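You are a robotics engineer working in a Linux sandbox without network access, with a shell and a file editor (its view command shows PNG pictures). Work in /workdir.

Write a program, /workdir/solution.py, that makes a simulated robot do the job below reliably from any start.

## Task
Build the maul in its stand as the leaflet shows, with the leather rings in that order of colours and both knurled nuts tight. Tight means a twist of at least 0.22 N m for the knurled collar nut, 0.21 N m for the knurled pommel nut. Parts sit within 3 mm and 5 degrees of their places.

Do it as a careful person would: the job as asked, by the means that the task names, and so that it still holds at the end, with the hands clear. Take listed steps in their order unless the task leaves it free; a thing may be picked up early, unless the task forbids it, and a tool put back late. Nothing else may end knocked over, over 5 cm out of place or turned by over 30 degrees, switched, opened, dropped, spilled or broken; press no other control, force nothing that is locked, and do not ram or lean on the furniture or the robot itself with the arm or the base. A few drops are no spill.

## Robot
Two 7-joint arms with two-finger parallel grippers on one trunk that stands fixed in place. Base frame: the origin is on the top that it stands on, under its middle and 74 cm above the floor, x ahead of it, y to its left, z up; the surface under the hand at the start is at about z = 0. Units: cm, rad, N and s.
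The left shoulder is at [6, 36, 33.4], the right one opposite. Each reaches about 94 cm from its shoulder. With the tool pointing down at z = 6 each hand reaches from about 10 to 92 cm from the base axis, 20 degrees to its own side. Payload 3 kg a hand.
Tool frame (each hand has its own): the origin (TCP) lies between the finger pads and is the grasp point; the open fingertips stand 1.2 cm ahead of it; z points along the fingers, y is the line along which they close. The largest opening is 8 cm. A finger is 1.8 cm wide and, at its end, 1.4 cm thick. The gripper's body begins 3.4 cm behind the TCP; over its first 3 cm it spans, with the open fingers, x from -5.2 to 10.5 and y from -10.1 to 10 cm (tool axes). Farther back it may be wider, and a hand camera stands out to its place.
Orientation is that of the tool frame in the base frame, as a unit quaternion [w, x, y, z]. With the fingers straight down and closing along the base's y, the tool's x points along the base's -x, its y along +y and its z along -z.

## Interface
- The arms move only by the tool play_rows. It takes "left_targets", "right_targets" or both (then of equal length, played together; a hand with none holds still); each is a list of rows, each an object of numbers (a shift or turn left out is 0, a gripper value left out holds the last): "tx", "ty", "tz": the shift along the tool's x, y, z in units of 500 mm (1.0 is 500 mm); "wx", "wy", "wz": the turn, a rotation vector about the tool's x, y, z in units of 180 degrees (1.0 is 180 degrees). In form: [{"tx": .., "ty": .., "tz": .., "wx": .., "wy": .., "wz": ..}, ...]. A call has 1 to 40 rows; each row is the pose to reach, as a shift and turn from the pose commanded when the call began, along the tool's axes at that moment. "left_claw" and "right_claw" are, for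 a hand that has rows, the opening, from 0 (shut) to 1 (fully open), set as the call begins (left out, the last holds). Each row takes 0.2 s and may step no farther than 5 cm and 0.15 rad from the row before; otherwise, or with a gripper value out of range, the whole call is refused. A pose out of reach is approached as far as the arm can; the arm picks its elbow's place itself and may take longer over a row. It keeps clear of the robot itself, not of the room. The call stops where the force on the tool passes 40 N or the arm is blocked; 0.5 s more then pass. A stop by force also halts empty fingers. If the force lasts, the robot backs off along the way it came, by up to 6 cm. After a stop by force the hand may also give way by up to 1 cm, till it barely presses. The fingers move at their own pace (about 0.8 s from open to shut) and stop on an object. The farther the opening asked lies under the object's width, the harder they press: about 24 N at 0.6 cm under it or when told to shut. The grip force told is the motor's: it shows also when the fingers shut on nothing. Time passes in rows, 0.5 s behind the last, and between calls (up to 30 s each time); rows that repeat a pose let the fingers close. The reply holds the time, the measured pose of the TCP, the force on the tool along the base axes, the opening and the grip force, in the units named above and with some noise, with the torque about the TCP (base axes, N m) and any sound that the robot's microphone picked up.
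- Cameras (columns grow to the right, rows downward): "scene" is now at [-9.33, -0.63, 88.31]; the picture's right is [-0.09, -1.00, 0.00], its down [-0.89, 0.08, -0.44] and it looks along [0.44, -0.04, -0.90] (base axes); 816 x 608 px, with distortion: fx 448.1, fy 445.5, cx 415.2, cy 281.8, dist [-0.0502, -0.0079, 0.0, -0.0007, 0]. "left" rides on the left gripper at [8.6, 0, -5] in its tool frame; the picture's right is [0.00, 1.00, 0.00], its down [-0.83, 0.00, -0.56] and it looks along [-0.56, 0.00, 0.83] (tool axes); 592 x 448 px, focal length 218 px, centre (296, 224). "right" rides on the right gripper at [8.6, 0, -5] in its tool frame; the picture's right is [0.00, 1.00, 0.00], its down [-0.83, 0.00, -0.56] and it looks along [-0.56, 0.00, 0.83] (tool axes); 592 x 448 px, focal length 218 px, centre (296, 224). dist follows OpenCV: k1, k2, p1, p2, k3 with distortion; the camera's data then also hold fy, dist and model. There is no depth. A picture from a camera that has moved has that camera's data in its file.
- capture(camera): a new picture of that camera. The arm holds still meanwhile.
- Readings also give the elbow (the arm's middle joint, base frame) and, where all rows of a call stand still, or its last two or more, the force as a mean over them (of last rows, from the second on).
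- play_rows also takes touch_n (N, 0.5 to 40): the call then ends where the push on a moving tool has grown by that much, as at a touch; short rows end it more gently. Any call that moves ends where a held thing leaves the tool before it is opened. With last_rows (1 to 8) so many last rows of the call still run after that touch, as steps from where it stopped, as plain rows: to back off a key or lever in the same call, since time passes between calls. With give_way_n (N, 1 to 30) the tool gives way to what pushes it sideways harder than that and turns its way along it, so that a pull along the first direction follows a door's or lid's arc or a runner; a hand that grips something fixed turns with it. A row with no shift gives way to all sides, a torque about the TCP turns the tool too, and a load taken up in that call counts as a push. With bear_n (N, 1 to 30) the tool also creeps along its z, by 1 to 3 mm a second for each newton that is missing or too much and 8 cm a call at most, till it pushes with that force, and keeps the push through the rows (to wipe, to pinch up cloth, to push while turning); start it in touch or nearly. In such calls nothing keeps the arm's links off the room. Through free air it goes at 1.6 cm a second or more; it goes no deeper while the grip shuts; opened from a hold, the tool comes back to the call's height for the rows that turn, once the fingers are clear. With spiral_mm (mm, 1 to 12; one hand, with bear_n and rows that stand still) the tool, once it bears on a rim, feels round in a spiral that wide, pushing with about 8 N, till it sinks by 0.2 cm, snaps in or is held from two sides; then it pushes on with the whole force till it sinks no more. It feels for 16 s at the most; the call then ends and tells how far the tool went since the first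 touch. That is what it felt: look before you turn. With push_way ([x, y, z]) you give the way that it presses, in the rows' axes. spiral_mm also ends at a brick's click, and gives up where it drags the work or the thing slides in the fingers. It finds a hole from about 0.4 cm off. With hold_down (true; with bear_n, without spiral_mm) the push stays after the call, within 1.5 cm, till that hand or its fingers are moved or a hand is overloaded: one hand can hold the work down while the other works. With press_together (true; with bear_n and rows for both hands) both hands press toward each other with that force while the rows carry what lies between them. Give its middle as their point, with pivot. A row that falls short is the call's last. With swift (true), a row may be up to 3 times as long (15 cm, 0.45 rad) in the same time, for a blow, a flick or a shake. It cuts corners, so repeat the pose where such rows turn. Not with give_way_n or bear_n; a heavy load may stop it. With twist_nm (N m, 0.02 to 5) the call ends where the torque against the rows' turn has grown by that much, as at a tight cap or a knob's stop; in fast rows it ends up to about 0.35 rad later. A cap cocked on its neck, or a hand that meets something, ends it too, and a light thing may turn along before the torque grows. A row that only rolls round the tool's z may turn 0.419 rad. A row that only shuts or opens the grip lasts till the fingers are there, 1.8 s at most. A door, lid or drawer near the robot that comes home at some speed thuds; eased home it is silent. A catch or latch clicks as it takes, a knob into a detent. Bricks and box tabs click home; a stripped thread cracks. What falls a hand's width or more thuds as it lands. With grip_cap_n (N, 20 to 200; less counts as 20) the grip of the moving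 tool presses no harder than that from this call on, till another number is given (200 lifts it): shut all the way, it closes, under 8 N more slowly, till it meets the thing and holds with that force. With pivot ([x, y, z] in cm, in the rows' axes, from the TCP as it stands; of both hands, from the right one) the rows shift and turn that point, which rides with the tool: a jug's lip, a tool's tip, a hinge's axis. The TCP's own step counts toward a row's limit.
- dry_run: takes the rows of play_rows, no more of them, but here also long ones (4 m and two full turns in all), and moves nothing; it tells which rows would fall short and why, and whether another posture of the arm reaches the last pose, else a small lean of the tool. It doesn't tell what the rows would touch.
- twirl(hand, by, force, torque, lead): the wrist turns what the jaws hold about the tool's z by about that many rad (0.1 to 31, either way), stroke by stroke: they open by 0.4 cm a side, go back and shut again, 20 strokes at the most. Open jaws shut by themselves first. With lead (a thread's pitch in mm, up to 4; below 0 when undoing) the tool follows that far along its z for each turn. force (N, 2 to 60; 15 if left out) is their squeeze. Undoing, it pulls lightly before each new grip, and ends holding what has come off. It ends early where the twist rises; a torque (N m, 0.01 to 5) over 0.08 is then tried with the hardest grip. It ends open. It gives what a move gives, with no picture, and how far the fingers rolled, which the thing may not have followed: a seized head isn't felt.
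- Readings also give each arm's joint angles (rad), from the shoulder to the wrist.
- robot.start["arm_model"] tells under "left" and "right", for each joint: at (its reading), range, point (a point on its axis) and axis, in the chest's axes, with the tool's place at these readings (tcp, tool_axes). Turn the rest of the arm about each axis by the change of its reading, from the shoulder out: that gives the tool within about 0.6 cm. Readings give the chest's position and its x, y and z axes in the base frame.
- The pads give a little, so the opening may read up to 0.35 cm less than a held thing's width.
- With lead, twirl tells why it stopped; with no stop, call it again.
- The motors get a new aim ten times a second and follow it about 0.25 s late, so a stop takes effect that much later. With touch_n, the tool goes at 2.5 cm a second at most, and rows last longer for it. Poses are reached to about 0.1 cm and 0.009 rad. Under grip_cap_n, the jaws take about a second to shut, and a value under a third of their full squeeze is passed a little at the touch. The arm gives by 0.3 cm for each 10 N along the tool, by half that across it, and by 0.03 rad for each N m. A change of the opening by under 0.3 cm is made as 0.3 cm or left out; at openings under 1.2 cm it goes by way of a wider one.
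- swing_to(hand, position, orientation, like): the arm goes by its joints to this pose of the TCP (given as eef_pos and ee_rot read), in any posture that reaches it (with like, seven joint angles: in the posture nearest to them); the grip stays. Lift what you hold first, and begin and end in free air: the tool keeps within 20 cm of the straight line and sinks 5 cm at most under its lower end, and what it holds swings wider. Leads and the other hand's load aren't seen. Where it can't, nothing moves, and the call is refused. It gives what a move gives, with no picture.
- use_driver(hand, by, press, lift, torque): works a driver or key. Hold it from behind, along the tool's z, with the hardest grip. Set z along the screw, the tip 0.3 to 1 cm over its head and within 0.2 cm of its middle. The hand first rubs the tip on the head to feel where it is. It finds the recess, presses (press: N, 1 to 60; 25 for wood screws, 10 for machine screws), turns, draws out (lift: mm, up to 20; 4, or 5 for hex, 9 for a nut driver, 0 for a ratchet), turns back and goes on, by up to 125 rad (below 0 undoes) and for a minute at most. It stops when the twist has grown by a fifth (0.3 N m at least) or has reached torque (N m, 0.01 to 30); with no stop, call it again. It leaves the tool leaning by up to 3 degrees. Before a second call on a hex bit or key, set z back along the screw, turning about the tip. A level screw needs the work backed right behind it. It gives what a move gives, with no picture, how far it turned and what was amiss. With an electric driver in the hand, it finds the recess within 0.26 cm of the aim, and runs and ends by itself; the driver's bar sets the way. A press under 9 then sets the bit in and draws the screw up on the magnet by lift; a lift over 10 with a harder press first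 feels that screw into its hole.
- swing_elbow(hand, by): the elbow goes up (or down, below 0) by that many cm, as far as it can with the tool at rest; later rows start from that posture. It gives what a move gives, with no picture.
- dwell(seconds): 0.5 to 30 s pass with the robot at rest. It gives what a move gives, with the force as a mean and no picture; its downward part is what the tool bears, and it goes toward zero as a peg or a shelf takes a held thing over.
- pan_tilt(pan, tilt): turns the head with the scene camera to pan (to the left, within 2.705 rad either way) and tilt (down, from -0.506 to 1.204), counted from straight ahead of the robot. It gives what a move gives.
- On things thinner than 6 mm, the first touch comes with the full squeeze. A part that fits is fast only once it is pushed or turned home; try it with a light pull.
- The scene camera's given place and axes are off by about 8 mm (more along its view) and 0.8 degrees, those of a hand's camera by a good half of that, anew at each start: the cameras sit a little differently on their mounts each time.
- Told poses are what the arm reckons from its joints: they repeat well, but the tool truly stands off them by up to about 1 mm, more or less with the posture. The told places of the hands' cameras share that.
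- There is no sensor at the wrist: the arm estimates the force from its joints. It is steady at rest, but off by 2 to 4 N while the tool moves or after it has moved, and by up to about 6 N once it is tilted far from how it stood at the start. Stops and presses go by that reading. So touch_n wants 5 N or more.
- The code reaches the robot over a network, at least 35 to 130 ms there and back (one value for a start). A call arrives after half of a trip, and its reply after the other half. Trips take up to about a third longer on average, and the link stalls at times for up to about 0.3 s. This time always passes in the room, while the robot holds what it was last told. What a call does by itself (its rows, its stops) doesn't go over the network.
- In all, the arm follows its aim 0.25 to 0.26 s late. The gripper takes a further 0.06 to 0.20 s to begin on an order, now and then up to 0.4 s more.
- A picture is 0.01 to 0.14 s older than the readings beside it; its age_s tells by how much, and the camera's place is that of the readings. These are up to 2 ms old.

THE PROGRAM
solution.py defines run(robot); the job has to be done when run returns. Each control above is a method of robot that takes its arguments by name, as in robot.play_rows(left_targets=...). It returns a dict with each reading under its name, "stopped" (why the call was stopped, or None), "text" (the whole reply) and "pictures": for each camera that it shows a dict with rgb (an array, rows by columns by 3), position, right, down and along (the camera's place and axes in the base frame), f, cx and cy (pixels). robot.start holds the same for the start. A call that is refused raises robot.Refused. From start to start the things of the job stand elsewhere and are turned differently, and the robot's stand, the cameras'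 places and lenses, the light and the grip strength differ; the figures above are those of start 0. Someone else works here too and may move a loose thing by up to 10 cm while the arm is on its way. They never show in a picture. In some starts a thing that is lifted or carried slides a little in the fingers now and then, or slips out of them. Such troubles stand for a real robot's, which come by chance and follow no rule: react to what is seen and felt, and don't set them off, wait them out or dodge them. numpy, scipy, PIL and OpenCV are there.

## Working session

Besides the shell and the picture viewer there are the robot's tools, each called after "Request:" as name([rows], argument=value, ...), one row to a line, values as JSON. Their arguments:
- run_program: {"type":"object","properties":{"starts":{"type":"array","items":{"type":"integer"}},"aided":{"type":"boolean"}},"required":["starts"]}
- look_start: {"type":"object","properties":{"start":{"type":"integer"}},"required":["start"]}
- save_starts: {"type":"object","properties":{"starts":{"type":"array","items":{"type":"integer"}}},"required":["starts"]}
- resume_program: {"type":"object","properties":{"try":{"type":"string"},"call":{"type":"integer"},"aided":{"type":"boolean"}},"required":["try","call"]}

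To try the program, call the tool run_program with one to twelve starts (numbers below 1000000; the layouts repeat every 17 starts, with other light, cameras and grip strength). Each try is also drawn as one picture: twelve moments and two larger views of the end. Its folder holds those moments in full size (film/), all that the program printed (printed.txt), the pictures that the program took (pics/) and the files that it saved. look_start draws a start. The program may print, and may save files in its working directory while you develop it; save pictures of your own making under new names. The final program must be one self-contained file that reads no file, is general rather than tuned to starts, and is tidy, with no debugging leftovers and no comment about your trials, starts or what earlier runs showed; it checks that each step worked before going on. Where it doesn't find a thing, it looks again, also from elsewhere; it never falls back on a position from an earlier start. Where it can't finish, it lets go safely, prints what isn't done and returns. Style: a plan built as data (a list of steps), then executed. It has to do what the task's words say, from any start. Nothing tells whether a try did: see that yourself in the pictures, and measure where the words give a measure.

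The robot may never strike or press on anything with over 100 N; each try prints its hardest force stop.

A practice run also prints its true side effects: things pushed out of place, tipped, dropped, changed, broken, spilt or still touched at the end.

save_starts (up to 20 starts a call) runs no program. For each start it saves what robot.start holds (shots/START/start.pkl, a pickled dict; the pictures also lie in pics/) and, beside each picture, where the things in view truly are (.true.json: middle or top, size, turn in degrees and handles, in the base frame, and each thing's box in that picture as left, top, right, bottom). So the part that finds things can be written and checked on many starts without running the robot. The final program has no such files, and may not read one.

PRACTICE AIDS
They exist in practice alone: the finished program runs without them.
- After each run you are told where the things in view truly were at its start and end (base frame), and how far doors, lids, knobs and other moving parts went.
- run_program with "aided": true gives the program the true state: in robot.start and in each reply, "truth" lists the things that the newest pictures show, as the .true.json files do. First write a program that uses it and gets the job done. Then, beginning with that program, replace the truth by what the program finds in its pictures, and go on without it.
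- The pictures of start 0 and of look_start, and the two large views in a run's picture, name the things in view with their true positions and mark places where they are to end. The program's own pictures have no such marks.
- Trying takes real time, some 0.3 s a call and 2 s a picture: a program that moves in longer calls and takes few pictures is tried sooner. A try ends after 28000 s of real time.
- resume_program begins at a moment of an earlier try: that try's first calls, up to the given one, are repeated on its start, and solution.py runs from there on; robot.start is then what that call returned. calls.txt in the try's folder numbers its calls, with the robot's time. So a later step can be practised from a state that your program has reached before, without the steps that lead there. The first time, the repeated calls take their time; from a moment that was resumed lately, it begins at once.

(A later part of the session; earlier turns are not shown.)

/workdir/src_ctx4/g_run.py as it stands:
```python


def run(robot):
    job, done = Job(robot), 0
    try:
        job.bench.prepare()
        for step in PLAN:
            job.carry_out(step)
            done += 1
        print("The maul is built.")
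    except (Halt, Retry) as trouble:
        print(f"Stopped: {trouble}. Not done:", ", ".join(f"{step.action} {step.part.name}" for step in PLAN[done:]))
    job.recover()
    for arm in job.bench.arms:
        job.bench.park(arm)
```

```bash
cd /workdir && cat src/e_job.py
```

```text
# ---------------------------------------------------------------- the bench

YAWS = np.radians(np.arange(0, 360, 15))
MAUL = ("rod", "handle", "head")


def box(origin, low, high):
    return solid(origin, 0, [(sign * axis, corner) for sign, corner in ((-1, low), (1, high)) for axis in np.eye(3)])


def board(edge, yaw, right, left):
    """A leaflet that leans back from its lower edge, with all that lies behind it."""
    return solid(edge, yaw, [((-0.866, 0, 0.5), (-0.8, 0, 0)), (UP, 27.3 * UP),
                             ((0, -1, 0), (0, right, 0)), ((0, 1, 0), (0, left, 0))])


def grasp_choices(thing):
    """Groups of ways to take a part, the best first, as a standoff and the further arguments of grasp_path.

    The hand stays as upright as it can, but leans over a toppled part so as to be able to turn it up."""
    tilts = [0, 0.26, -0.26, 0.45, -0.5, -0.78]
    if not thing.fall:
        steep = [-0.78, 0.7, -1.0] if thing.part is HEAD else [-0.78]
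        groups = [(13.5, [0]), (8, [0, 0.26, -0.26]), (8, [0.5, -0.5]), (8, steep)]
        return [(standoff, list(product(YAWS, tilts))) for standoff, tilts in groups]
    if not thing.lies:
        return [(8, list(product(YAWS, tilts))) for tilts in ([-0.78, 0.45], [-0.26, 0, 0.26])]
    ahead, back = np.array([0, np.pi]) + (0 if thing.leans else thing.yaw)
    if thing.leans:
        groups = [list(product((ahead, back), tilts))]
    elif thing.part is CORE:
        # It is taken near its point of balance. The last ways serve only to lay it down somewhere handier.
        rise = np.pi / 2 - thing.fall
        turning = [(ahead, rise - 0.6, 6.8), (back, 0.26 - rise, 6.8), (back, 0.26 - rise, 4.8)]
        steeper = [(ahead, rise - 0.6, 9.8), *product([back], (0.26 - rise, -rise), (6.8, 9.8))]
        laying = [*product([ahead], rise + np.array([-0.3, 0, 0.3]), (3.2, 4.8, 6.8, 9.8)),
                  *product([back], -rise - np.array([0.3, 0.6]), (3.2, 4.8, 6.8, 9.8))]
        return [(8, ways) for ways in (turning, steeper, askew(turning + steeper), laying, askew(laying))]
    else:
        groups = [[(ahead, -0.78), (back, 0.45)], [(ahead, -0.5), (back, 0.26)], [(ahead, 0), (back, 0)]]
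    every = list(product((ahead, back), tilts))
    groups.append(every + askew(every))
    if thing.part is HEAD and not thing.leans:
        groups.append(list(product((ahead, back), tilts, (4.4, 1.6), (0.3, -0.3))))
    return [(8, ways) for ways in groups]


def askew(ways):
    return [(yaw + turn, *rest) for yaw, *rest in ways for turn in (0.3, -0.3)]


def grasp_path(thing, standoff, yaw, tilt, along=None, roll=0.0):
    """A straight approach to a part; a toppled one is taken so far along its axis, with the hand rolled about that.

    A tilted hand takes it with the fingertips. So is a lying head taken, over whatever it has rolled against.
    For a part that leans, yaw and tilt count in its own axes."""
    part, (foot, own), axes = thing.part, thing.pose, tool_axes(yaw, tilt)
    if thing.leans:
        path = grasp_path(Sighting(part, np.zeros(3), 1.0), standoff, yaw, tilt)
        return [(foot + own @ pos, own @ axes) for pos, axes in path]
    point = foot + own[:, 2] * (along or (max(part.height / 2, part.height - 1.6) if thing.fall else part.grip))
    height = max(point[2] + 0.75 * (part is HEAD and thing.lies), 1.2 * np.cos(tilt) + 0.9 * abs(np.sin(tilt)) + 0.13)
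    grasp, turn = at(point, height) - np.clip(tilt, -0.5, 0.5) * heading(yaw), rot(roll * own[:, 2])
    return [(point + turn @ (grasp - point - back * axes[:, 2]), turn @ axes) for back in (standoff, 7.5, 4.5, 2, 0)]


def touched_by(thing):
    """What a hand may come close to in taking a part: if that leans, the fingers must go by feel."""
    return [thing, "fingers"] if thing.leans else [thing]


def guiding_path(load, seat, pos, axes):
    """How a hand that holds a part on the rod from above takes it down: the poses of its leaning, and the lowest one.

    It leans back till the rod passes beside its body, while the part swivels between the pads. The part first
    cocks on the rod, so the hand leans farther by that much and returns. Its camera must stay off the bench."""
    part, lean = load.part, 0.9
    hinge = at(load.foot, (load.foot[2] + 1.2 - part.profile[1][1]) / 2)
    centre = pos + axes @ hinge
    leans = [*np.linspace(0, lean + part.play, 13), *np.linspace(lean + part.play, lean, 6)[1:]]
    poses = [(centre - turned @ hinge, turned) for turned in axes @ rot(np.outer(leans, [0, -1, 0]))]
    lowest = max(seat - 0.3 + load.foot[2] - hinge[2], 6.3)
    return poses, (poses[-1][0] + (lowest - centre[2]) * UP, poses[-1][1])


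class Bench:
    """What is known of the stand, the loose parts and the room, and the ways of finding out."""

    def __init__(self, robot):
        self.room = Room()
        readings = dict(robot.start)
        self.arms = left, right = [Arm(robot, readings, name, self.room) for name in ("left", "right")]
        left.other, right.other = right, left
        self.builders = []  # the arms that can work over the stand
        self.scene_mount = np.zeros(6)
        self.stand = self.leaflet = None
        self.stack_top = 0.0
        self.loose = []
        self.mistaken = []  # places where no part could be had after all
        self.upset = set()  # parts that may have toppled
        self.wanted = [step.part for step in PLAN if step.adds_part]
        self.room.posts["mast foot"] = (0, 0, 5.2, 9)
        self.room.solids["mast bracket"] = box((0, 0), (-10, -2.7, 9), (7.3, 2.7, 11))
        self.room.solids["mast"] = solid((0, 0), 0, [((1, 0, 0.2), (1.5, 0, 11)), ((-1, 0, -0.2), (-2, 0, 11)),
                                                     ((0, 1, 0), (0, 1.7, 0)), ((0, -1, 0), (0, -1.7, 0))])

    # Choosing and moving an arm

    def park(self, arm):
        """Turn an arm as far away from the bench as the walls allow."""
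        if arm.is_parked:
            return
        places = [(turn * np.sign(arm.chain.shoulder[1]), reach) for turn in np.linspace(0, 2, 9) for reach in (42, 58)]
        poses = [(at(arm.chain.shoulder + reach * heading(turn), 42), tool_axes(turn)) for turn, reach in places]
        bias = np.abs(places) @ [2, 0.05]
        for _, number, posture in arm.rank([[pose] for pose in poses], bias=bias, seeds=1)[:4]:
            if arm.swing(posture, poses[number]):
                break
        arm.parking = arm.joints

    def take_up(self, options, opening=None, ignore=(), seeds=10):
        """Bring a hand to the start of the best tool path that it can really follow.

        Options are (arm, paths, bias); the answer is the arm and the path's number, or None."""
        ranked = [(merit - 0.3 * arm.is_parked, arm, paths[number], number, posture) for arm, paths, bias in options
                  for merit, number, posture in arm.rank(paths, opening, ignore, bias, seeds)]
        tried = []
        for _, arm, path, number, posture in sorted(ranked, key=lambda option: -option[0]):
            if len(tried) < 6 and all(np.abs(posture - other).max() > 0.4 for other in tried):
                tried.append(posture)
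                self.park(arm.other)
                if arm.swing(posture, path[0]) and (len(path) == 1 or arm.can_follow(path, opening, ignore)):
                    return arm, number
        return None

    def look_down_on(self, spot, arms, yaws=YAWS[::2]):
        """A hand camera's view of a spot on the bench, or None if no hand gets there."""
        paths = [[(at(spot - back * heading(yaw), 29.5), tool_axes(yaw))] for yaw in yaws for back in (7, 1, 15, -4)]
        chosen = self.take_up([(arm, paths, np.tile([1, 0.5, 0, -0.5], len(yaws))) for arm in arms])
        return chosen and chosen[0].look()

    # Getting to know the room

    def scene_view(self, spot):
        """The head camera's view toward a spot, with both arms out of the way."""
        for arm in self.arms:
            self.park(arm)
        arm.send("pan_tilt", pan=bearing(spot - [-10, 0, 0]), tilt=1.1)
        return View(arm.send("capture", camera="scene")["pictures"]["scene"], self.scene_mount)

    def set_walls(self, ahead, right):
        self.room.solids["wall ahead"] = solid((ahead, 0), 0, [((-1, 0, 0), (0, 0, 0))])
        self.room.solids["wall on the right"] = solid((0, right), 0, [((0, 1, 0), (0, 0, 0))])

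    def prepare(self):
        """Find the stand, calibrate all cameras on it, and map the bench."""
        for arm in self.arms:
            arm.reach(at(arm.pos, max(arm.pos[2], 36)), opening=8)
        extent = np.concatenate([arm.chain.place(arm.balls, arm.joints)[0] for arm in self.arms])
        self.set_walls(max(58, extent[:, 0].max() + 6), min(-68, extent[:, 1].min() - 6))
        self.room.solids["unseen parts"] = box((0, 0), (-10, -200, 0), (200, 200, 22))
        self.room.solids["leaflet"] = box((0, 0), (46, -200, 0), (200, 200, 27.3))
        for side in (10, 40, -20):
            spot = np.array([32.0, side, 0])
            seen = find_stand(self.scene_view(spot), spot, (25, 60))
            if self.calibrate_from_afar(self.arms[0], spot if seen is None else seen):
                break
        else:
            raise Retry("the stand was not found")
        self.stand = self.arms[0].axis
        self.set_walls(self.stand[0] + 36.5, self.stand[1] - 109)
        self.room.solids["stand"] = box(self.stand, (-3.4, -5.8, 0), (3.4, 5.8, SOCKET_TOP))
        self.room.solids["next leaflet"] = board(self.stand + [14.5, 0, 0], 0, -200, -52)
        self.arms[1].parking = None
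        self.calibrate_from_afar(self.arms[1], self.stand)
        scene = self.scene_view(self.stand)
        mount, _, quality = calibrate([scene], self.scene_mount, self.stand, 8.0, known=True)
        self.scene_mount = mount if quality > 0.75 else self.scene_mount
        scene.correct(self.scene_mount)
        leaflets = (find_leaflet(view, self.stand) for view in [scene, *self.arms[0].views])
        self.leaflet = next(filter(None, leaflets), None)
        if self.leaflet is None:
            raise Retry("the leaflet was not found")
        self.room.solids["leaflet"] = board(self.leaflet.edge, self.leaflet.yaw, -22, 22)
        self.survey(self.wanted, scene)
        del self.room.solids["unseen parts"]
        self.builders = [arm for arm in self.hands[::-1] if self.calibrate_from_close(arm)]
        if not self.builders:
            raise Retry("no hand gets a close view of the stand")

    @property
    def hands(self):
        """The arms whose cameras are calibrated."""
        return [arm for arm in self.arms if arm.axis is not None]

    def calibrate_from_afar(self, arm, guess):
        """View the stand from all sides; its place and the camera's mount both follow from the views."""
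        facing, arm.views = bearing(guess - arm.chain.shoulder), []
        for turn, aside in ((0, 0), (1.5, 9), (3.0, -9), (-1.5, 9), (-0.5, -9)):
            yaws = facing + turn + np.array([-0.5, -0.25, 0, 0.25, 0.5])
            view = self.look_down_on(guess + aside * heading(facing + turn + np.pi / 2), [arm], yaws)
            if view and not arm.views and self.stand is None:
                guess = find_stand(view, guess, 22)
                if guess is None:
                    return False
            if view and view.shows(placed(stand_outline(), guess)[0]).all():
                arm.views.append(view)
        return len(arm.views) > 1 and self.accept_calibration(arm, guess, 2.5, 0.9)

    def calibrate_from_close(self, arm):
        """Add views from as near as the work will be done; true if the arm can work over the stand."""
        yaws, count = YAWS, len(arm.views)
        for _ in range(2):
            paths = [[(at(arm.axis + 2 * heading(yaw), z), tool_axes(yaw)) for z in (28, 21, 14, 8)] for yaw in yaws]
            chosen = self.take_up([(arm, paths, 0)])
            if chosen:
                arm.reach(*paths[chosen[1]][-1])
                arm.views.append(arm.look())
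                arm.reach(*paths[chosen[1]][0])
                yaws = yaws[chosen[1]] + np.pi + np.linspace(-1, 1, 9)
        return len(arm.views) > count and self.accept_calibration(arm, arm.axis, 0.6, 0.75)

    @staticmethod
    def accept_calibration(arm, guess, leeway, least):
        mount, axis, quality = calibrate(arm.views, arm.mount, guess, leeway)
        if quality > least:
            arm.mount, arm.axis = mount, axis
        return quality > least

    # Keeping track of the parts

    def note_maul(self, top):
        """Keep the arms clear of the maul, whose stack has grown to a height; 0 for an empty stand."""
        self.stack_top = top
        for name, radius, height in zip(MAUL, (0.7, 1.95, 2.7), (ROD_TIP * (top > 0), top, min(top, 9))):
            self.room.posts[name] = (*self.stand[:2], radius, height)

    def note(self, things):
        self.loose = things
        self.room.posts = {name: post for name, post in self.room.posts.items() if isinstance(name, str)}
        for thing in things:
            self.room.posts[thing] = (*thing.foot[:2], thing.size[0] + 0.15, thing.size[1])

    def forget(self, thing):
        self.note([other for other in self.loose if other is not thing])

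    def is_behind_maul(self, eye, thing):
        ray = np.linspace(thing.foot + thing.size[1] * UP, eye, 200)
        return ((np.hypot(*(ray - self.stand).T[:2]) < 1.2) & (ray[:, 2] < self.stack_top + 0.5)).any()

    def scan(self, view, centre, half):
        """Note the parts that a view shows around a place, and give them."""
        close = np.linalg.norm(view.eye - centre) < 30
        parts, least = dict.fromkeys(self.wanted), 0.48 if close else 0.55
        seen = [thing for thing in find_parts(view, parts, self.upset, centre, half, self.leaflet, least)
                if (np.abs(thing.foot - self.stand)[:2] > ([2.8, 4.0] if thing.lies else [4.3, 6.7])).any()
                and gap(thing.foot, (0, 0)) > 6 and not self.is_behind_maul(view.eye, thing)
                and (close or all(gap(thing.foot, place) > 1.5 for place in self.mistaken))]
        self.note(seen + [old for old in self.loose if all(gap(old.foot, new.foot) > 3 for new in seen)])
        return seen

    def missing(self, parts):
        return any(parts.count(part) > sum(thing.part is part for thing in self.loose) for part in parts)

    def survey(self, parts, scene=None):
        """Look for parts all over the bench: from the head, and where that fails from the hands."""
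        self.scan(scene or self.scene_view(self.stand), self.stand + [-1, -3, 0], (38, 46))
        for spot in self.stand + [(x, y, 0) for x in (-20, 0, 18) for y in (28, 0, -28)]:
            if not self.missing(parts):
                return
            view = self.look_down_on(spot, self.hands)
            if view:
                self.scan(view, spot, 20)

    def locate(self, part):
        if self.missing([part]):
            self.survey([part])
        if self.missing([part]):
            self.mistaken.clear()
            self.upset.add(part)
            raise Retry(f"no {part.name} is to be seen")
        return max((thing for thing in self.loose if thing.part is part), key=lambda thing: thing.score)

    def give_up_on(self, thing, reason):
        self.forget(thing)
        self.mistaken.append(thing.foot)
        raise Retry(reason)

    def confirm(self, view, thing, half, known=False):
        """A part's exact place as a close view shows it; its neighbours are noted anew.

        Of a part that is already known from close up, the outline will do, whatever the light does to its colour."""
        sightings = self.scan(view, thing.foot, half)
        if known:
            sightings += [seen for seen in examine(view, thing, self.leaflet) if seen.score > 0.6]
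        for seen in sightings:
            seen.yaw = thing.yaw + wrap(seen.yaw - thing.yaw, seen.period)
            if (seen.part is thing.part and seen.leans == thing.leans and gap(seen.foot, thing.foot) < 1.2
                    and seen.pose[1][:, 2] @ thing.pose[1][:, 2] > np.cos(0.3)):
                sharpen(view, seen)
                self.note([seen] + [other for other in self.loose if gap(other.foot, seen.foot) > 2.6])
                return seen
        return self.give_up_on(thing, f"the {thing.part.name} is not where it was seen")

    def approach(self, thing):
        """Bring a hand to the start of a way to grasp a part; the arm and that way."""
        for standoff, ways in grasp_choices(thing):
            paths, bias = [grasp_path(thing, standoff, *way) for way in ways], -3 * np.abs(ways)[:, 1]
            options = [(arm, paths, bias + 6 * (arm in self.builders)) for arm in self.hands]
            chosen = self.take_up(options, thing.part.opening, touched_by(thing), seeds=40)
            if chosen:
                return chosen[0], paths[chosen[1]]
        return self.give_up_on(thing, f"no hand can get at the {thing.part.name}")

    def is_handy(self, thing):
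        """Whether a hand that builds could take a part from straight above."""
        paths = [grasp_path(thing, 8, yaw, 0) for yaw in YAWS]
        return any(merit > 2 for arm in self.builders for merit, _, _ in arm.rank(paths, thing.part.opening, [thing]))

    def will_be_hemmed_in(self, thing):
        """Whether the maul, by the time that a part is wanted, would keep the hands from it."""
        if gap(thing.foot, self.stand) > 12 or thing.part is CORE:
            return False
        self.note_maul(max(step.seat for step in PLAN if step.part is thing.part))
        handy = not thing.fall and self.is_handy(thing)
        self.note_maul(0)
        return not handy

    def free_spots(self, part):
        """Places beside the stand with room to put a part down and take it again, the best first."""
        spots = level_grid(self.stand - 5 * heading(0), (12, 28), 4.0).reshape(-1, 3)
        room = self.room.gaps(spots[:, None] + UP, np.zeros(1))
        away = np.linalg.norm(spots - self.stand, axis=1)
        reach = np.min([np.linalg.norm((spots - arm.chain.shoulder)[:, :2], axis=1) for arm in self.arms], 0)
        merit = np.minimum(room, 6) - 0.1 * np.abs(away - 15) + 0.2 * np.minimum(reach, 38)
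        for i in np.argsort(-merit):
            if room[i] > part.radius + 2 and away[i] > 12 and self.is_handy(Sighting(part, spots[i], 1.0)):
                yield spots[i]
```

```bash
cd /workdir && cat src/f_job.py src/g_run.py
```

```text
# ---------------------------------------------------------------- the job

SEARCH = np.array([(0, 0), (0, 0), (1, 0), (-1, 0), (0, 1), (0, -1)])


class Job:
    """Carries out the steps of the plan and recovers from what goes wrong."""

    def __init__(self, robot):
        self.bench = Bench(robot)
        self.arm = None      # the arm at work
        self.way_out = []    # poses that lead its hand back into free air
        self.gripped = None  # its load as it lay in the fingers when they had just shut
        self.offered = None  # the last step whose part got as far as the stand

    # Holding a part

    def holds(self, part, excess=np.inf):
        """Whether the fingers stand as far apart as the part is wide, and by no more than the excess farther."""
        width = 2 * part.profile[-1 if part is CORE else 0][0]
        return -0.35 < self.arm.width - width < excess

    def check_hold(self):
        if not self.holds(self.gripped.part):
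            raise Retry(f"the {self.gripped.part.name} has slipped out of the fingers")

    def inspect_hold(self, standing=False):
        """Look how the held part lies in the fingers now; gives the view."""
        arm, part = self.arm, self.gripped.part
        view = arm.look()
        self.check_hold()
        arm.load = self.gripped
        arm.hold(part, *find_held(view, part, *arm.load_pose, arm.pos, arm.axes, standing))
        return view

    def stand_upright(self, target, twist=0.0):
        """Bring the held part's foot to a target, with the part plumb and twisted about its axis."""
        arm, (foot, axes) = self.arm, self.arm.load_pose
        turn = rot(twist * UP) @ righting(axes[:, 2])
        arm.reach(target + turn @ (arm.aim[0] - foot), turn @ arm.aim[1])

    def sink(self, lowest, force, pace=0.4):
        """Sink the held part till it meets something; the height that its foot reaches."""
        arm = self.arm
        arm.line(arm.aim[0] + (lowest - arm.load_pose[0][2]) * UP, pace=pace, touch_n=force)
        self.check_hold()
        return arm.load_pose[0][2]

    def lower(self, target, lowest, force, pace=0.4):
        """The same, after bringing its foot to a target."""
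        self.arm.reach(target - self.arm.axes @ self.arm.load.foot)
        return self.sink(lowest, force, pace)

    def let_go(self):
        self.arm.grip(self.arm.load.part.opening)
        self.arm.load = None

    def back_out(self):
        while self.way_out:
            self.arm.line(*self.way_out.pop())

    def close_on(self, thing, grasp):
        arm, part = self.arm, thing.part
        self.bench.upset.add(part)
        if not arm.line(*grasp, pace=0.5, touch_n=7):
            self.bench.give_up_on(thing, f"the fingers met something on their way to the {part.name}")
        arm.grip(0)
        if not self.holds(part, 1.0 if thing.lies else 0.2):
            arm.grip(part.opening)
            self.bench.give_up_on(thing, f"the fingers missed the {part.name}")
        self.bench.forget(thing)

    def pick(self, thing):
        """Take a loose part off the bench; true if it is held so that it can go onto the maul."""
        bench, part, close_looks = self.bench, thing.part, [(0, 13), (2, 6)]
        if part is CORE and thing.lies:
            view, close_looks = bench.look_down_on(thing.foot + 4 * heading(thing.yaw), bench.hands), []
            thing = bench.confirm(view, thing, 8) if view else thing
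        self.arm, path = arm, path = bench.approach(thing)
        for number, half in close_looks:
            arm.reach(*path[number], opening=part.opening)
            self.way_out = [path[0]]
            expected, thing = thing, bench.confirm(arm.look(), thing, half, known=number > 0)
            turn = righting(expected.pose[1][:, 2], thing.pose[1][:, 2])
            path = [(thing.pose[0] + turn @ (pos - expected.pose[0]), turn @ axes) for pos, axes in path]
            if not arm.can_follow(path[2:], part.opening, touched_by(thing)):
                raise Retry(f"the way to the {part.name} is not clear")
        arm.reach(*path[2], opening=part.opening)
        self.way_out = [path[0]]
        self.close_on(thing, path[4])
        closing = arm.axes[:, 1]
        thing.yaw += thing.lies * wrap(bearing(closing) + np.pi / 2 - thing.yaw, np.pi)
        foot, axes = thing.pose
        arm.hold(part, foot - closing * (closing @ (foot - arm.pos)), axes)
        self.gripped = arm.load
        self.inspect_hold(standing=True)
        self.gripped = arm.load
        self.back_out()
        self.check_hold()
        return arm.axes[2, 2] < -0.99 and arm in bench.builders and not thing.fall

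    def put_down(self):
        """Set the held part down on a free spot, as upright as the hand can turn it, to be taken afresh.

        A core that cannot be stood up is laid flat."""
        arm, bench, part = self.arm, self.bench, self.gripped.part
        self.inspect_hold()
        plumb = np.arctan2(-arm.load.axes[0, 2], -arm.load.axes[2, 2])
        tilt = np.clip(plumb, *{CORE: (-1.7, 1.1), HEAD: (-1.1, 0.75)}.get(part, (-0.85, 0.5)))
        if part is CORE and tilt != plumb:
            tilt = plumb - np.sign(plumb) * np.pi / 2
        lean = abs(plumb - tilt)
        rest = part.bulk[0] * np.sin(lean) + part.height * max(-np.cos(lean), 0)
        clear = max(12, part.height + 3 - np.linalg.norm(arm.load.foot))
        for spot in bench.free_spots(part):
            paths = [[(at(spot, rest + z) - axes @ arm.load.foot, axes) for z in (clear, 6, 0.2)]
                     for axes in (tool_axes(yaw, tilt) for yaw in YAWS)]
            if bench.take_up([(arm, paths, 0)], part.opening):
                break
        else:
            spot, axes = arm.load_pose
            if axes[2, 2] < 0.98 or bench.room.gaps(at(spot, 1)[None], part.radius + 1) < 0:
                raise Retry(f"there is no place to put the {part.name} down")
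            lean = rest = 0
        self.way_out = [arm.aim]
        self.inspect_hold()
        if not lean:
            self.stand_upright(at(spot, 2))
        if self.lower(at(spot, rest + 2), rest - 1.3, 6, pace=0.2) < rest - 1.0:
            raise Retry(f"the {part.name} has not met the bench")
        thing = Sighting(part, at(arm.load_pose[0], 0), 1.0)
        self.let_go()
        bench.note(bench.loose + [thing])
        if not lean:
            bench.upset.discard(part)
        self.back_out()
        return thing

    def fetch(self, part):
        """Get a part into a hand that points straight down, by way of a handier spot if need be."""
        if not (self.pick(self.bench.locate(part)) or self.pick(self.put_down())):
            raise Retry(f"the {part.name} cannot be taken from straight above")

    def bring(self, step, heights, yaws):
        """Carry the held part over the stand, to the first of the given heights of its foot.

        True if the hand stands so that it can go on to guide the part down the rod."""
        arm, part, self.offered = self.arm, step.part, step
        facing_leaflet = np.maximum(np.cos(yaws), 0)
        for guided in [True] * step.guided + [False]:
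            paths = [[(at(arm.axis, z + part.grip), tool_axes(yaw)) for z in heights] for yaw in yaws]
            for path in paths * guided:
                leaning, (bottom, axes) = guiding_path(arm.load, step.seat, *path[-1])
                path += leaning[3::3] + [(pos, axes) for pos in np.linspace(leaning[-1][0], bottom, 4)]
            chosen = self.bench.take_up([(arm, paths, -facing_leaflet)], part.opening, [*MAUL, "stand"])
            if chosen:
                self.way_out = [paths[chosen[1]][0]]
                return guided
        raise Retry(f"the {arm.name} hand cannot bring the {part.name} over the stand")

    def guide_down(self, step):
        arm = self.arm
        leaning, bottom = guiding_path(arm.load, step.seat, *arm.aim)
        if arm.follow(leaning + leaning[-1:]):
            self.way_out.append(leaning[-1])
            for _ in range(2):
                if arm.pos[2] > bottom[0][2] + 1.5:
                    arm.line(*bottom, pace=0.5, touch_n=9)

    def release(self, step, guided=False):
        """Let the held part go at its place, or on the rod over it, and see that it sits."""
        self.way_out = [(at(self.arm.pos, 26.5), self.arm.aim[1])]
        if guided:
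            self.guide_down(step)
        self.let_go()
        self.bench.note_maul(step.top)
        self.back_out()
        if not sits_at(self.arm.look(), step.part, at(self.arm.axis, step.seat), self.bench.leaflet):
            raise Retry(f"the {step.part.name} is not seen in its place")

    def is_done(self, step):
        """Whether a part that was last held near the stand is in its place after all, as seen from two sides."""
        self.bench.note_maul(step.top)
        for side in (np.pi / 2, -np.pi / 2):
            paths = [[(at(self.bench.stand, 27.5), tool_axes(side + turn))] for turn in np.linspace(-1.2, 1.2, 9)]
            arm, _ = self.bench.take_up([(arm, paths, 0) for arm in self.bench.builders]) or (None, None)
            if arm and sits_at(arm.look(), step.part, at(arm.axis, step.seat), self.bench.leaflet):
                return True
        self.offered = None
        return False

    def close_in_on_nut(self, step, paths_for):
        """Bring an open hand to the start of a way to work a nut; the way's number, or None."""
        chosen = self.bench.take_up([(arm, paths_for(arm), 0) for arm in self.bench.builders], step.part.opening, MAUL)
        if chosen:
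            self.arm = chosen[0]
            self.arm.grip(step.part.opening)
            return chosen[1]
        return None

    def measure_gap(self, step):
        """How high a nut stands over its seat, as seen from the nearest pose on the way out."""
        self.arm.reach(*self.way_out[-1])
        height = find_gap(self.arm.look(), step.part, at(self.arm.axis, step.seat))
        if height is None:
            raise Retry(f"the {step.part.name} is not seen on the rod")
        return height

    def judge_nut(self, step, firm):
        if self.measure_gap(step) > 0.25:
            raise Retry(f"the {step.part.name} has not come down to its seat")
        if not firm:
            print(f"The {step.part.name} is wrung with the hardest grip, but a twist of {step.twist} N m was not felt.")
        self.back_out()

    # The steps

    def look_around(self, step):
        self.bench.prepare()

    def make_room(self, step):
        """Move aside the parts that lie too close to the stand."""
        for _ in self.bench.wanted:
            thing = next(filter(self.bench.will_be_hemmed_in, self.bench.loose), None)
            if thing is None:
                return
            self.pick(thing)
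            self.put_down()

    def insert(self, step):
        """Stand the core's hexagonal foot in the socket; it is let go only once the hand has sunk that far."""
        def misfit(axes):
            return wrap(bearing(axes[:, 0]) - np.pi / 2, np.pi / 3)

        self.fetch(step.part)
        arm = self.arm
        self.bench.note_maul(0)
        self.bring(step, (11, 6, step.seat), np.arange(6) * np.pi / 3 - misfit(tool_axes(0) @ arm.load.axes))
        socket = find_axis(self.inspect_hold(), stand_outline(), arm.axis)
        for nudge in 0.09 * SEARCH:
            above = at(socket[:2] + nudge, SOCKET_TOP + 0.9)
            self.stand_upright(above, -misfit(arm.load_pose[1]))
            self.inspect_hold()
            height = self.lower(above, step.seat - 0.3, 6)
            if height < step.seat + 0.35:
                return self.release(step)
            arm.reach(arm.aim[0] + 1.2 * UP)
            if height > SOCKET_TOP + 0.25:
                raise Retry("the core has slid in the fingers")
            self.inspect_hold()
        raise Retry("the core's foot does not enter the socket")

    def thread(self, step):
        """Pass a part over the tip of the rod, take it down and let it go."""
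        part = step.part
        hover = ROD_TIP + 1.0 + (part.grip + 5) * part.radius / (8.6 - part.radius)
        lowest = max(step.seat - 0.2, ROD_TIP - 2.3 - part.grip)
        self.fetch(part)
        guided = self.bring(step, (hover, ROD_TIP, lowest), YAWS)
        arm = self.arm
        for nudge in 0.15 * SEARCH:
            view, (foot, axes) = self.inspect_hold(), arm.load_pose
            if axes[2, 2] < np.cos(0.12) or gap(foot, arm.pos) > 0.6:
                raise Retry(f"the {part.name} has slid in the fingers")
            tip = find_axis(view, tip_outline(view.eye - arm.axis, ROD_TIP), arm.axis)
            height = self.lower(at(tip[:2] + nudge, ROD_TIP + 0.6), lowest, 5)
            if lowest + 0.8 < height < ROD_TIP - 0.6:
                height = self.sink(lowest, 10)
            if height < min(lowest + 0.8, ROD_TIP - 0.28):
                return self.release(step, guided)
            arm.reach(*self.way_out[0])
        raise Retry(f"the {part.name} does not go over the rod")

    def tighten_from_the_side(self, step):
        """Run a nut with the rod through it down in long strokes, then wring it in short ones until it holds."""
        part, lead = step.part, step.pitch / (2 * np.pi)

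        def pose(arm, yaw, turn=0.0, out=0.0, rise=0.0):
            return at(arm.axis - out * heading(yaw), step.seat + 1.7 + rise - turn * lead), tool_axes(yaw - turn, 0.96)

        for span in (2.4, 1.6, 1.0):
            number = self.close_in_on_nut(step, lambda arm: [
                [pose(arm, yaw, 0, out, 3.5) for out in (9, 4.5, 0)]
                + [pose(arm, yaw, turn) for turn in np.linspace(0, span, 9)] for yaw in YAWS])
            if number is not None:
                break
        else:
            raise Retry(f"no hand can get at the {part.name} on the rod")
        arm, yaw = self.arm, YAWS[number]
        self.way_out = [arm.aim, pose(arm, yaw, rise=3.5)]

        def turn_to(goal, **options):
            now = wrap(yaw - bearing(arm.aim[1][:, 1]) + np.pi / 2 - span / 2) + span / 2
            if abs(goal - now) > 0.01:
                turns = np.linspace(now, goal, int(abs(goal - now) / 0.14) + 2)
                arm.follow([pose(arm, yaw, turn) for turn in [*turns[1:], goal]], **options)

        def stroke(start, turn):
            """Grip at one angle, turn clockwise and open; the twist that the nut held at the end of the turn."""
            turn_to(start)
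            arm.grip(0)
            gripped = self.holds(part, 0.2)
            w0 = arm.width  # DEV
            if gripped:
                turn_to(start + turn, twist_nm=0.9)
            loaded = arm.moment[2]
            w1 = arm.width  # DEV
            arm.grip(part.opening)
            twist = loaded - arm.moment[2]
            print("stroke", round(turn, 2), "twist", round(twist, 2), round(start, 2), w0, w1)  # DEV
            turn_to(0)
            if not gripped:
                raise Retry(f"the fingers missed the {part.name}")
            return twist

        for _ in range(5):
            left = self.measure_gap(step) / lead
            arm.reach(*pose(arm, yaw), pace=1.5)
            strokes = int(np.ceil((left - 3) / span))
            if left < 5.5 or any(stroke(0, (left - 3) / strokes) > step.twist + 0.1 for _ in range(strokes)):
                break
        # The fingers bite best on the rising flank of a knurl, so the short strokes begin at staggered angles.
        wrung = (stroke(count % 4 * 0.13, 0.35) for count in range(60))
        self.judge_nut(step, list(islice((twist for twist in wrung if twist > step.twist + 0.05), 3)))

    def tighten_from_above(self, step):
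        """Twirl a cap nut down its thread until the wrist has twice felt more than the twist asked for."""
        part, lead, firm = step.part, step.pitch / (2 * np.pi), 0
        number = self.close_in_on_nut(step, lambda arm: [
            [(at(arm.axis, step.seat + 5), tool_axes(yaw))]
            + [(at(arm.axis, step.seat + part.grip), tool_axes(yaw - turn)) for turn in np.linspace(0, 2.4, 5)]
            for yaw in YAWS])
        if number is None:
            raise Retry(f"no hand can get at the {part.name} on the rod")
        arm = self.arm
        self.way_out = [arm.aim]
        for _ in range(9):
            height = max(self.measure_gap(step), 0)
            arm.reach(at(arm.axis, step.seat + height + part.grip), pace=1.5)
            try:
                reply = arm.send("twirl", hand=arm.name, by=min(height / lead + 3, 15), force=60,
                                 torque=step.twist + 0.06, lead=10 * step.pitch)
            finally:
                arm.aim = arm.pos, tool_axes(bearing(-arm.axes[:, 0]))
                self.way_out = [(at(arm.axis, step.seat + 5), arm.aim[1])]
            arm.grip(part.opening)
            firm += "twist" in (reply["stopped"] or "")
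            if firm == 2:
                break
        self.judge_nut(step, firm)

    # Running the plan

    def recover(self):
        """Get back to free air with empty fingers."""
        self.back_out()
        if self.arm and self.arm.load:
            if self.holds(self.gripped.part):
                self.put_down()
            else:
                self.arm.load = None
                self.bench.survey([])

    def carry_out(self, step):
        """Try a step until it has worked; false if it keeps failing."""
        for _ in range(12):
            try:
                self.recover()
                if self.offered is not step or not self.is_done(step):
                    getattr(self, step.action)(step)
            except Retry as trouble:
                print(f"{trouble}; trying again")
                continue
            if step.adds_part:
                self.bench.wanted.remove(step.part)
                self.bench.upset.discard(step.part)
            return True
        return False

    def finish(self):
        """Put down whatever is still held and take both hands away."""
        for _ in range(3):
            try:
                self.recover()
                for arm in self.bench.arms:
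                    self.bench.park(arm)
                return
            except Retry as trouble:
                print(f"{trouble}; trying again")


def run(robot):
    job = Job(robot)
    undone = list(dropwhile(job.carry_out, PLAN))
    job.finish()
    print("Not done: " + ", ".join(map(str, undone)) if undone else "The maul is built.")
```

```bash
cd /workdir && cat src/a_geom.py src/c_arm.py; cat drop.py; cat mk.sh res.sh lg.sh
```

```text
# ---------------------------------------------------------------- geometry

UP = np.array([0.0, 0.0, 1.0])
TOOL_DOWN = np.diag([-1.0, 1.0, -1.0])


def rot(vector):
    return Rotation.from_rotvec(vector).as_matrix()


def rotvec(matrix):
    return Rotation.from_matrix(matrix).as_rotvec()


def tool_axes(yaw, tilt=0.0):
    """Fingers down with the camera looking along yaw; tilt swings the fingers that way."""
    return rot([0, 0, yaw]) @ rot([0, -tilt, 0]) @ TOOL_DOWN


def heading(angle):
    return np.array([np.cos(angle), np.sin(angle), 0.0])


def bearing(vector):
    return float(np.arctan2(vector[1], vector[0]))


def wrap(angle, period=2 * np.pi):
    return (angle + period / 2) % period - period / 2


def at(point, z):
    return np.array([point[0], point[1], z], float)


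def unit(vectors):
    return vectors / np.maximum(np.linalg.norm(vectors, axis=-1, keepdims=True), 1e-9)


def righting(direction, goal=UP):
    """The smallest turn that makes a direction point straight up, or along another goal."""
    return rot(unit(np.cross(direction, goal)) * np.arccos(np.clip(direction @ goal, -1, 1))[..., None])


def gap(a, b):
    """Distance between two points as seen from above."""
    return float(np.hypot(a[0] - b[0], a[1] - b[1]))


def spokes(count):
    angles = np.arange(count) * 2 * np.pi / count
    return np.stack([np.cos(angles), np.sin(angles), np.zeros(count)], 1)


def level_grid(centre, half, step):
    """Points on a level rectangle around a centre, as rows along x and columns along y."""
    x, y = (step * np.arange(-round(h / step), round(h / step) + 1) for h in np.broadcast_to(half, 2))
    return np.stack(np.meshgrid(x, y, [0.0], indexing="ij"), -1)[:, :, 0] + centre


# ---------------------------------------------------------------- moving an arm


class Retry(Exception):
    """A step went wrong in a way that a fresh attempt may cure."""


@dataclass
class Load:
    """A part between the fingers, with its foot and its axes in the tool's axes."""

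    part: Part
    foot: np.ndarray
    axes: np.ndarray

    @property
    def balls(self):
        heights = np.arange(min(self.part.height / 2, 1.5), self.part.height, 1.5)
        return [(*(self.foot + z * self.axes[:, 2]), max(self.part.radius, 2.0 * (z < 2))) for z in heights]


class Arm:
    """One arm: its readings, the pose last commanded, and motions that are checked before they run."""

    SELF_MARGIN = 2.5  # nearer than this to the robot's own body, the controller may refuse
    FINGER = [(0.4, 0.7, 0.5, 0.8), (-0.4, 0.7, 0.5, 0.8), (0, 1, -0.9, 1.2), (0, 1.7, -2.4, 1.4)]
    CAMERA = [(9.2, 0, -5.8, 2.0), (6.2, 0, -7.7, 1.6), (3.8, 0, -8.8, 1.6)]

    def __init__(self, robot, readings, name, room):
        self.robot, self.readings, self.name, self.room = robot, readings, name, room
        self.chain = Chain(readings["arm_model"][name], np.array(readings["chest position"]),
                           np.array(readings["chest axes"]))
        self.balls = self.chain.body()
        self.rng = np.random.default_rng(0)
        self.aim = self.pos, self.axes
        self.other = None
        self.parking = None  # the posture in which it keeps out of the other arm's way
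        self.visited = []    # postures that its swings have passed through
        self.load = None
        self.views = []      # its camera's views of the stand
        self.mount = np.zeros(6)
        self.axis = None     # where this arm reckons the middle of the stand to be

    @property
    def pos(self):
        return np.array(self.readings[self.name + "_eef_pos"], float)

    @property
    def axes(self):
        return Rotation.from_quat(np.roll(self.readings[self.name + "_ee_rot"], -1)).as_matrix()

    @property
    def joints(self):
        return np.array(self.readings[self.name + "_joint angles"], float)

    @property
    def width(self):
        return self.readings[self.name + "_width"]

    @property
    def moment(self):
        return np.array(self.readings[self.name + "_moment"], float)

    @property
    def is_parked(self):
        return self.parking is not None and np.abs(self.joints - self.parking).max() < 0.3

    @property
    def load_pose(self):
        """The foot and the axes of the held part, in the base frame."""
        return self.pos + self.axes @ self.load.foot, self.axes @ self.load.axes

    def hold(self, part, foot, axes):
        self.load = Load(part, (foot - self.pos) @ self.axes, self.axes.T @ axes)

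    def send(self, control, **arguments):
        try:
            reply = getattr(self.robot, control)(**arguments)
        except self.robot.Refused as refusal:
            raise Retry(f"{control} was refused: {refusal}") from None
        self.readings.update(reply)
        return reply

    def look(self):
        return View(self.send("capture", camera=self.name)["pictures"][self.name], self.mount)

    # Rows

    def rows(self, poses):
        pos, axes = self.aim
        keys = ("tx", "ty", "tz", "wx", "wy", "wz")
        return [dict(zip(keys, map(float, [*((p - pos) @ axes / 50), *(rotvec(axes.T @ a) / np.pi)])))
                for p, a in poses]

    def follow(self, poses, opening=None, **options):
        """Play the poses as rows; true if the last one was reached with no stop."""
        if opening is not None:
            options[self.name + "_claw"] = float(np.clip(opening / 8, 0, 1))
        for first in range(0, len(poses), 40):
            batch = poses[first:first + 40]
            reply = self.send("play_rows", **{self.name + "_targets": self.rows(batch)}, **options)
            pos, axes = batch[-1]
            turned = np.linalg.norm(rotvec(axes.T @ self.axes)) < 0.02
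            short = "out of reach" in reply["text"] or np.linalg.norm(pos - self.pos) > 0.8
            if reply["stopped"] or short or "bear_n" in options:
                self.aim = self.pos, axes if turned else self.axes
                return False
            self.aim = pos, axes
        return True

    def line(self, pos, axes=None, pace=4.0, **options):
        """Move straight to a pose, easing in and out, by at most pace cm a row."""
        start, start_axes = self.aim
        turn = rotvec(start_axes.T @ (start_axes if axes is None else axes))
        count = int(np.ceil(np.pi / 2 * max(np.linalg.norm(pos - start) / pace, np.linalg.norm(turn) / 0.13, 0.1)))
        shares = (1 - np.cos(np.pi * np.arange(1, count + 1) / count)) / 2
        return self.follow([(start + s * (pos - start), start_axes @ rot(s * turn)) for s in [*shares, 1.0]],
                           **options)

    def reach(self, pos, axes=None, **options):
        if not self.line(pos, axes, **options):
            raise Retry(f"the {self.name} hand was held up on its way")

    def grip(self, opening, **options):
        self.follow([self.aim] * 2, opening, **options)

    # Clearance and planning

    def clearance(self, q, opening=None, ignore=(), other=None):
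        """Gaps that the arm and its load keep from the room and from the robot itself, in each posture."""
        half = (self.width if opening is None else opening) / 2
        low = [(x, s * (half + y), z, r) for s in (-1, 1) for x, y, z, r in self.FINGER if "fingers" not in ignore]
        low += self.load.balls if self.load else []
        balls = self.balls + self.chain.on_tool(self.CAMERA + low)
        link, number = np.array([ball[0] for ball in balls]), np.arange(len(balls))
        centres, radii = self.chain.place(balls, q)
        others = self.other.chain.place(self.other.balls, self.other.joints if other is None else other)
        moving, far, near = link >= 2, link >= 6, link <= 1
        high = moving & (number < len(balls) - len(low))
        return np.array([np.minimum(self.room.gaps(centres[:, moving], radii[moving], ignore),
                                    (centres[:, high, 2] - radii[high]).min(1) + 1.0),
                         np.minimum(ball_gaps(centres[:, moving], radii[moving], *others),
                                    ball_gaps(centres[:, far], radii[far], centres[:, near], radii[near]))])

    def trace(self, q, pos, axes, opening, ignore):
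        """Follow tool paths from postures as the controller would: end postures and the worst margins."""
        worst = np.inf
        for step in range(pos.shape[1]):
            q, miss, agility = self.chain.solve(q, pos[:, step], axes[:, step], 4)
            gaps = np.where(miss < 0.3, self.clearance(q, opening, ignore, self.other.parking), -50)
            worst = np.minimum(worst, [*gaps, self.chain.slack(q), agility])
        return q, worst

    def rank(self, paths, opening=None, ignore=(), bias=0.0, seeds=10):
        """Ways to run the given tool paths, best first, as (merit, path number, first posture)."""
        pos = np.array([[p for p, _ in path] for path in paths])
        axes = np.array([[a for _, a in path] for path in paths])
        number = np.repeat(np.arange(len(paths)), seeds)
        q = self.chain.seeds(pos[:, -1], seeds, self.rng)
        q, miss, _ = self.chain.solve(q, pos[number, -1], axes[number, -1], 30)
        q, number = q[miss < 0.05], number[miss < 0.05]
        if not len(q):
            return []
        q, (room, body, slack, agility) = self.trace(q, pos[number, ::-1], axes[number, ::-1], opening, ignore)
        tightest = np.minimum(room, body - self.SELF_MARGIN)
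        merit = (np.minimum(tightest, 1.5) + 0.4 * np.minimum(tightest, 4.0) + 4 * np.minimum(slack, 0.35)
                 + 2 * np.minimum(agility, 0.6) - 0.5 * np.abs(q[:, 4]) - 0.5 * np.abs(wrap(q[:, 2]))
                 - 0.1 * np.abs(q - self.joints).max(1) + (np.zeros(len(paths)) + bias)[number])
        good = np.flatnonzero((room > 0) & (body > 0.3) & (slack > 0.1) & (agility > 0.08))
        return [(merit[i], number[i], q[i]) for i in good[np.argsort(-merit[good])]]

    def can_follow(self, path, opening=None, ignore=()):
        """Whether the tool path can be run from the present posture."""
        _, (room, body, slack, _) = self.trace(self.joints[None], np.array([[p for p, _ in path]]),
                                               np.array([[a for _, a in path]]), opening, ignore)
        if min(room[0], body[0]) < -0.3 or slack[0] < 0.03:
            return False
        return "every row is in reach" in self.send("dry_run", **{self.name + "_targets": self.rows(path)})["text"]

    def route(self, goal):
        """Postures leading to the goal, found among random ones that keep the hand high and its load upright."""
        ends = np.array([self.joints, goal])
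        plumb = self.load.axes[:, 2] if self.load else -UP

        def lean(q):
            return np.arccos(np.clip(self.chain.tool(q)[1][:, 2] @ plumb, -1, 1))

        def margins(q):
            pos, axes = self.chain.tool(q)
            lowest = pos[:, 2] + np.minimum(axes[:, 2] @ self.load.foot if self.load else 0, -1.5)
            return np.array([*self.clearance(q), lowest])

        def allowed(q):
            from_ends = np.abs(q[:, None] - ends).max(2)
            wanted = np.minimum((at_ends + from_ends).min(2) - 0.4, [[2.5], [1.5 * self.SELF_MARGIN], [5.0]])
            return (margins(q) > wanted).all(0) & (lean(q) < steepest) & (self.chain.slack(q) > -0.02)

        def free(a, b):
            return allowed(np.linspace(a, b, int(np.abs(a - b).max() / 0.04) + 2)).all()

        at_ends = margins(ends)[:, None]
        steepest = max(0.17 if self.load and self.load.part is CORE else 1.1, lean(ends).max() + 0.1)
        if free(*ends):
            return [goal]
        q = ends[0] + np.clip(self.rng.uniform(-0.25, 1.25, (800, 1)), 0, 1) * (ends[1] - ends[0])
        spread, shake = self.rng.uniform(0, 1, (len(q), 1)), self.rng.normal(0, 0.3, (2, *q.shape))
        pos, axes = self.chain.tool(q + spread * shake[0])
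        pos += spread * self.rng.uniform(-0.5, 0.5, spread.shape) * (pos - self.chain.shoulder)
        pos[:, 2] = self.rng.uniform(12 + (self.load.part.grip if self.load else 0), 48, len(q))
        q = self.chain.solve(q + spread * shake[1], pos, righting(axes @ plumb) @ axes, 10)[0]
        q = np.array([*q, *self.visited[-20:]])
        return find_way(np.concatenate([ends, q[allowed(q)]]), free)

    def swing(self, goal, pose=None):
        """Travel by the joints to a posture, in legs short enough to keep to the route; true if there is a way."""
        stops = [self.joints]
        for posture in self.route(goal):
            for legs in range(1, 8):
                way = self.chain.tool(np.linspace(stops[-1], posture, 2 * legs + 1))[0]
                bulge = way[1::2] - (way[:-1:2] + way[2::2]) / 2
                if np.linalg.norm(bulge, axis=1).max() < 9 and bulge[:, 2].min() > -3:
                    break
            stops += list(np.linspace(stops[-1], posture, legs + 1)[1:])
        self.visited += stops[:-1]
        for posture in stops[1:]:
            pos, axes = pose if pose is not None and posture is stops[-1] else self.chain.tool(posture)
            orientation = np.roll(Rotation.from_matrix(axes).as_quat(), 1)
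            try:
                reply = self.send("swing_to", hand=self.name, position=pos.tolist(),
                                  orientation=orientation.tolist(), like=posture.tolist())
            except Retry:
                return False
            if reply["stopped"] or np.linalg.norm(self.pos - pos) > 1.0:
                self.aim = self.pos, self.axes
                raise Retry(f"the {self.name} arm was stopped on its way: {reply['stopped'] or 'it fell short'}")
            self.aim = pos, axes
        return len(stops) > 1
# dev experiment: drop parts on purpose and let the program recover them
_MIX=None
def _attempt(job,f,n=7):
    why=[]
    for _ in range(n):
        try:
            job.recover(); f(); return why,True
        except Retry as t:
            print(f'#{_SPY.n} retry:',str(t)[:90]); why.append(str(t)[:44])
    return why,False
def _drop(job,part,kind,rng):
    b,arm=job.bench,job.arm; lf=b.leaflet
    for _ in range(25):
        tilt=rng.uniform(0,0.3); z=rng.uniform(9,16); yaws=YAWS
        if part is CORE:
            spot=at(lf.edge+[-rng.uniform(4,15),rng.uniform(-18,18),0],0) if kind=='leaf' else b.stand+rng.uniform(7,17)*heading(rng.uniform(0,7))
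            if b.room.gaps(spot[None,None]+UP,np.zeros(1))[0]<2.5: continue
            toward=rng.uniform(-0.9,0.9) if kind=='leaf' else bearing(b.stand-spot)+rng.uniform(-.4,.4) if kind=='stand' else rng.uniform(0,7)
            lean=rot(0.22*np.cross(UP,heading(toward))); z=rng.uniform(6,10)
        else:
            lean=rot(rng.uniform(0.05,0.45)*heading(rng.uniform(0,7)))
            if kind=='leaf':
                d=rng.uniform(-1,7); spot=at(lf.edge+[d,rng.uniform(-18,18),0],0); z=rng.uniform(16,23)
            elif kind=='stand':
                spot=b.stand+rng.uniform(3,8.5)*heading(rng.uniform(0,7)); z=rng.uniform(18,25)
            else:
                o=[t for t in b.loose if t.part is not CORE]; spot=o[rng.integers(len(o))].foot+rng.uniform(0.5,3)*heading(rng.uniform(0,7))
        paths=[[(at(spot,z)-lean@tool_axes(y)@arm.load.foot,lean@tool_axes(y))] for y in yaws]
        if b.take_up([(arm,paths,0)],part.opening): break
    arm.grip(part.opening); arm.send('dwell',seconds=2)
    return spot
def _where(part,near):
    T=[t for t in _SPY.truth if part.name in t['name'] and 'leaflet' not in t['name']]
    if not T: return 'unseen'
    t=min(T,key=lambda t:np.linalg.norm(np.array(t['centre'])-near)); return t['centre'],round(t['tilt'])
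def run(robot):
    global _SPY
    _SPY=Spy(robot); job=Job(_SPY); b=job.bench
    rng=np.random.default_rng(int(abs(robot.start['left_eef_pos'][0])*100+abs(robot.start['right_eef_pos'][1])*1000)+_SEED)
    for st in PLAN[:2]: job.carry_out(st)
    trials=_MIX(rng); dead=set(); held=None
    for part,kind in trials:
        if part=='insert':
            if CORE not in dead: job.carry_out(PLAN[2])
            held=None; continue
        if part in dead: continue
        if held is not part and not _attempt(job,lambda:job.fetch(part))[1]: dead.add(part); held=None; continue
        try: spot=_drop(job,part,kind,rng)
        except Retry as t: print('drop failed',t); held=None; continue
        n0=_SPY.n; job.arm.grip(0); _dump(job,3); job.arm.load=None
        try: b.survey([])
        except Retry: pass
        w=_where(part,spot); d=(np.array(w[0])-b.stand).round(1).tolist() if w!='unseen' else ''
        why,ok=_attempt(job,lambda:job.fetch(part))
        print('TRIAL',n0+1,part.name[:5],kind,'true',w,'rel',d,'leaf',round(w[0][0]-b.leaflet.edge[0],1) if d else '','OK' if ok else 'FAIL',len(why),sorted(set(why)))
        held=part if ok else None
        if not ok: dead.add(part)
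    job.finish(); _print('calls',_SPY.n)
_SEED=0
def _MIX(rng):
    K=['leaf','stand','part']; discs=[WASHER,COLLAR,RED,BUTT,POMMEL]; rng.shuffle(discs)
    return [(CORE,'leaf'),(CORE,['any','stand','leaf'][rng.integers(3)]),('insert',0)]+[(HEAD,k) for k in rng.permutation(K)[:2]]+[(p,k) for p,k in zip(discs,K+K)]
#!/bin/sh
cd /workdir; cat src/0_head.py src/a_geom.py src/d_see.py src/b_kin.py src/c_arm.py src/e_job.py src/f_job.py src/g_run.py "$@" > solution.py
if [ $# -eq 0 ]; then sed -i '/# DEV$/d' solution.py; fi
#!/bin/sh
# res.sh RUN CALL [last step]: dev build that resumes from a saved state
cd /workdir; sh mk.sh devrun.py; echo "_RESUME=($2,'$(base64 -w0 runs/$1/state_$2.pkl)',${3:-None})" >> solution.py
#!/bin/sh
# lg.sh RUN FROM TO [width]
awk -v a=$2 -v b=$3 '/^#[0-9]/{n=substr($1,2)+0} n>=a&&n<=b' runs/$1/log.txt | grep -av "STATE\|find_parts \[\]" | cut -c1-${4:-190}
```

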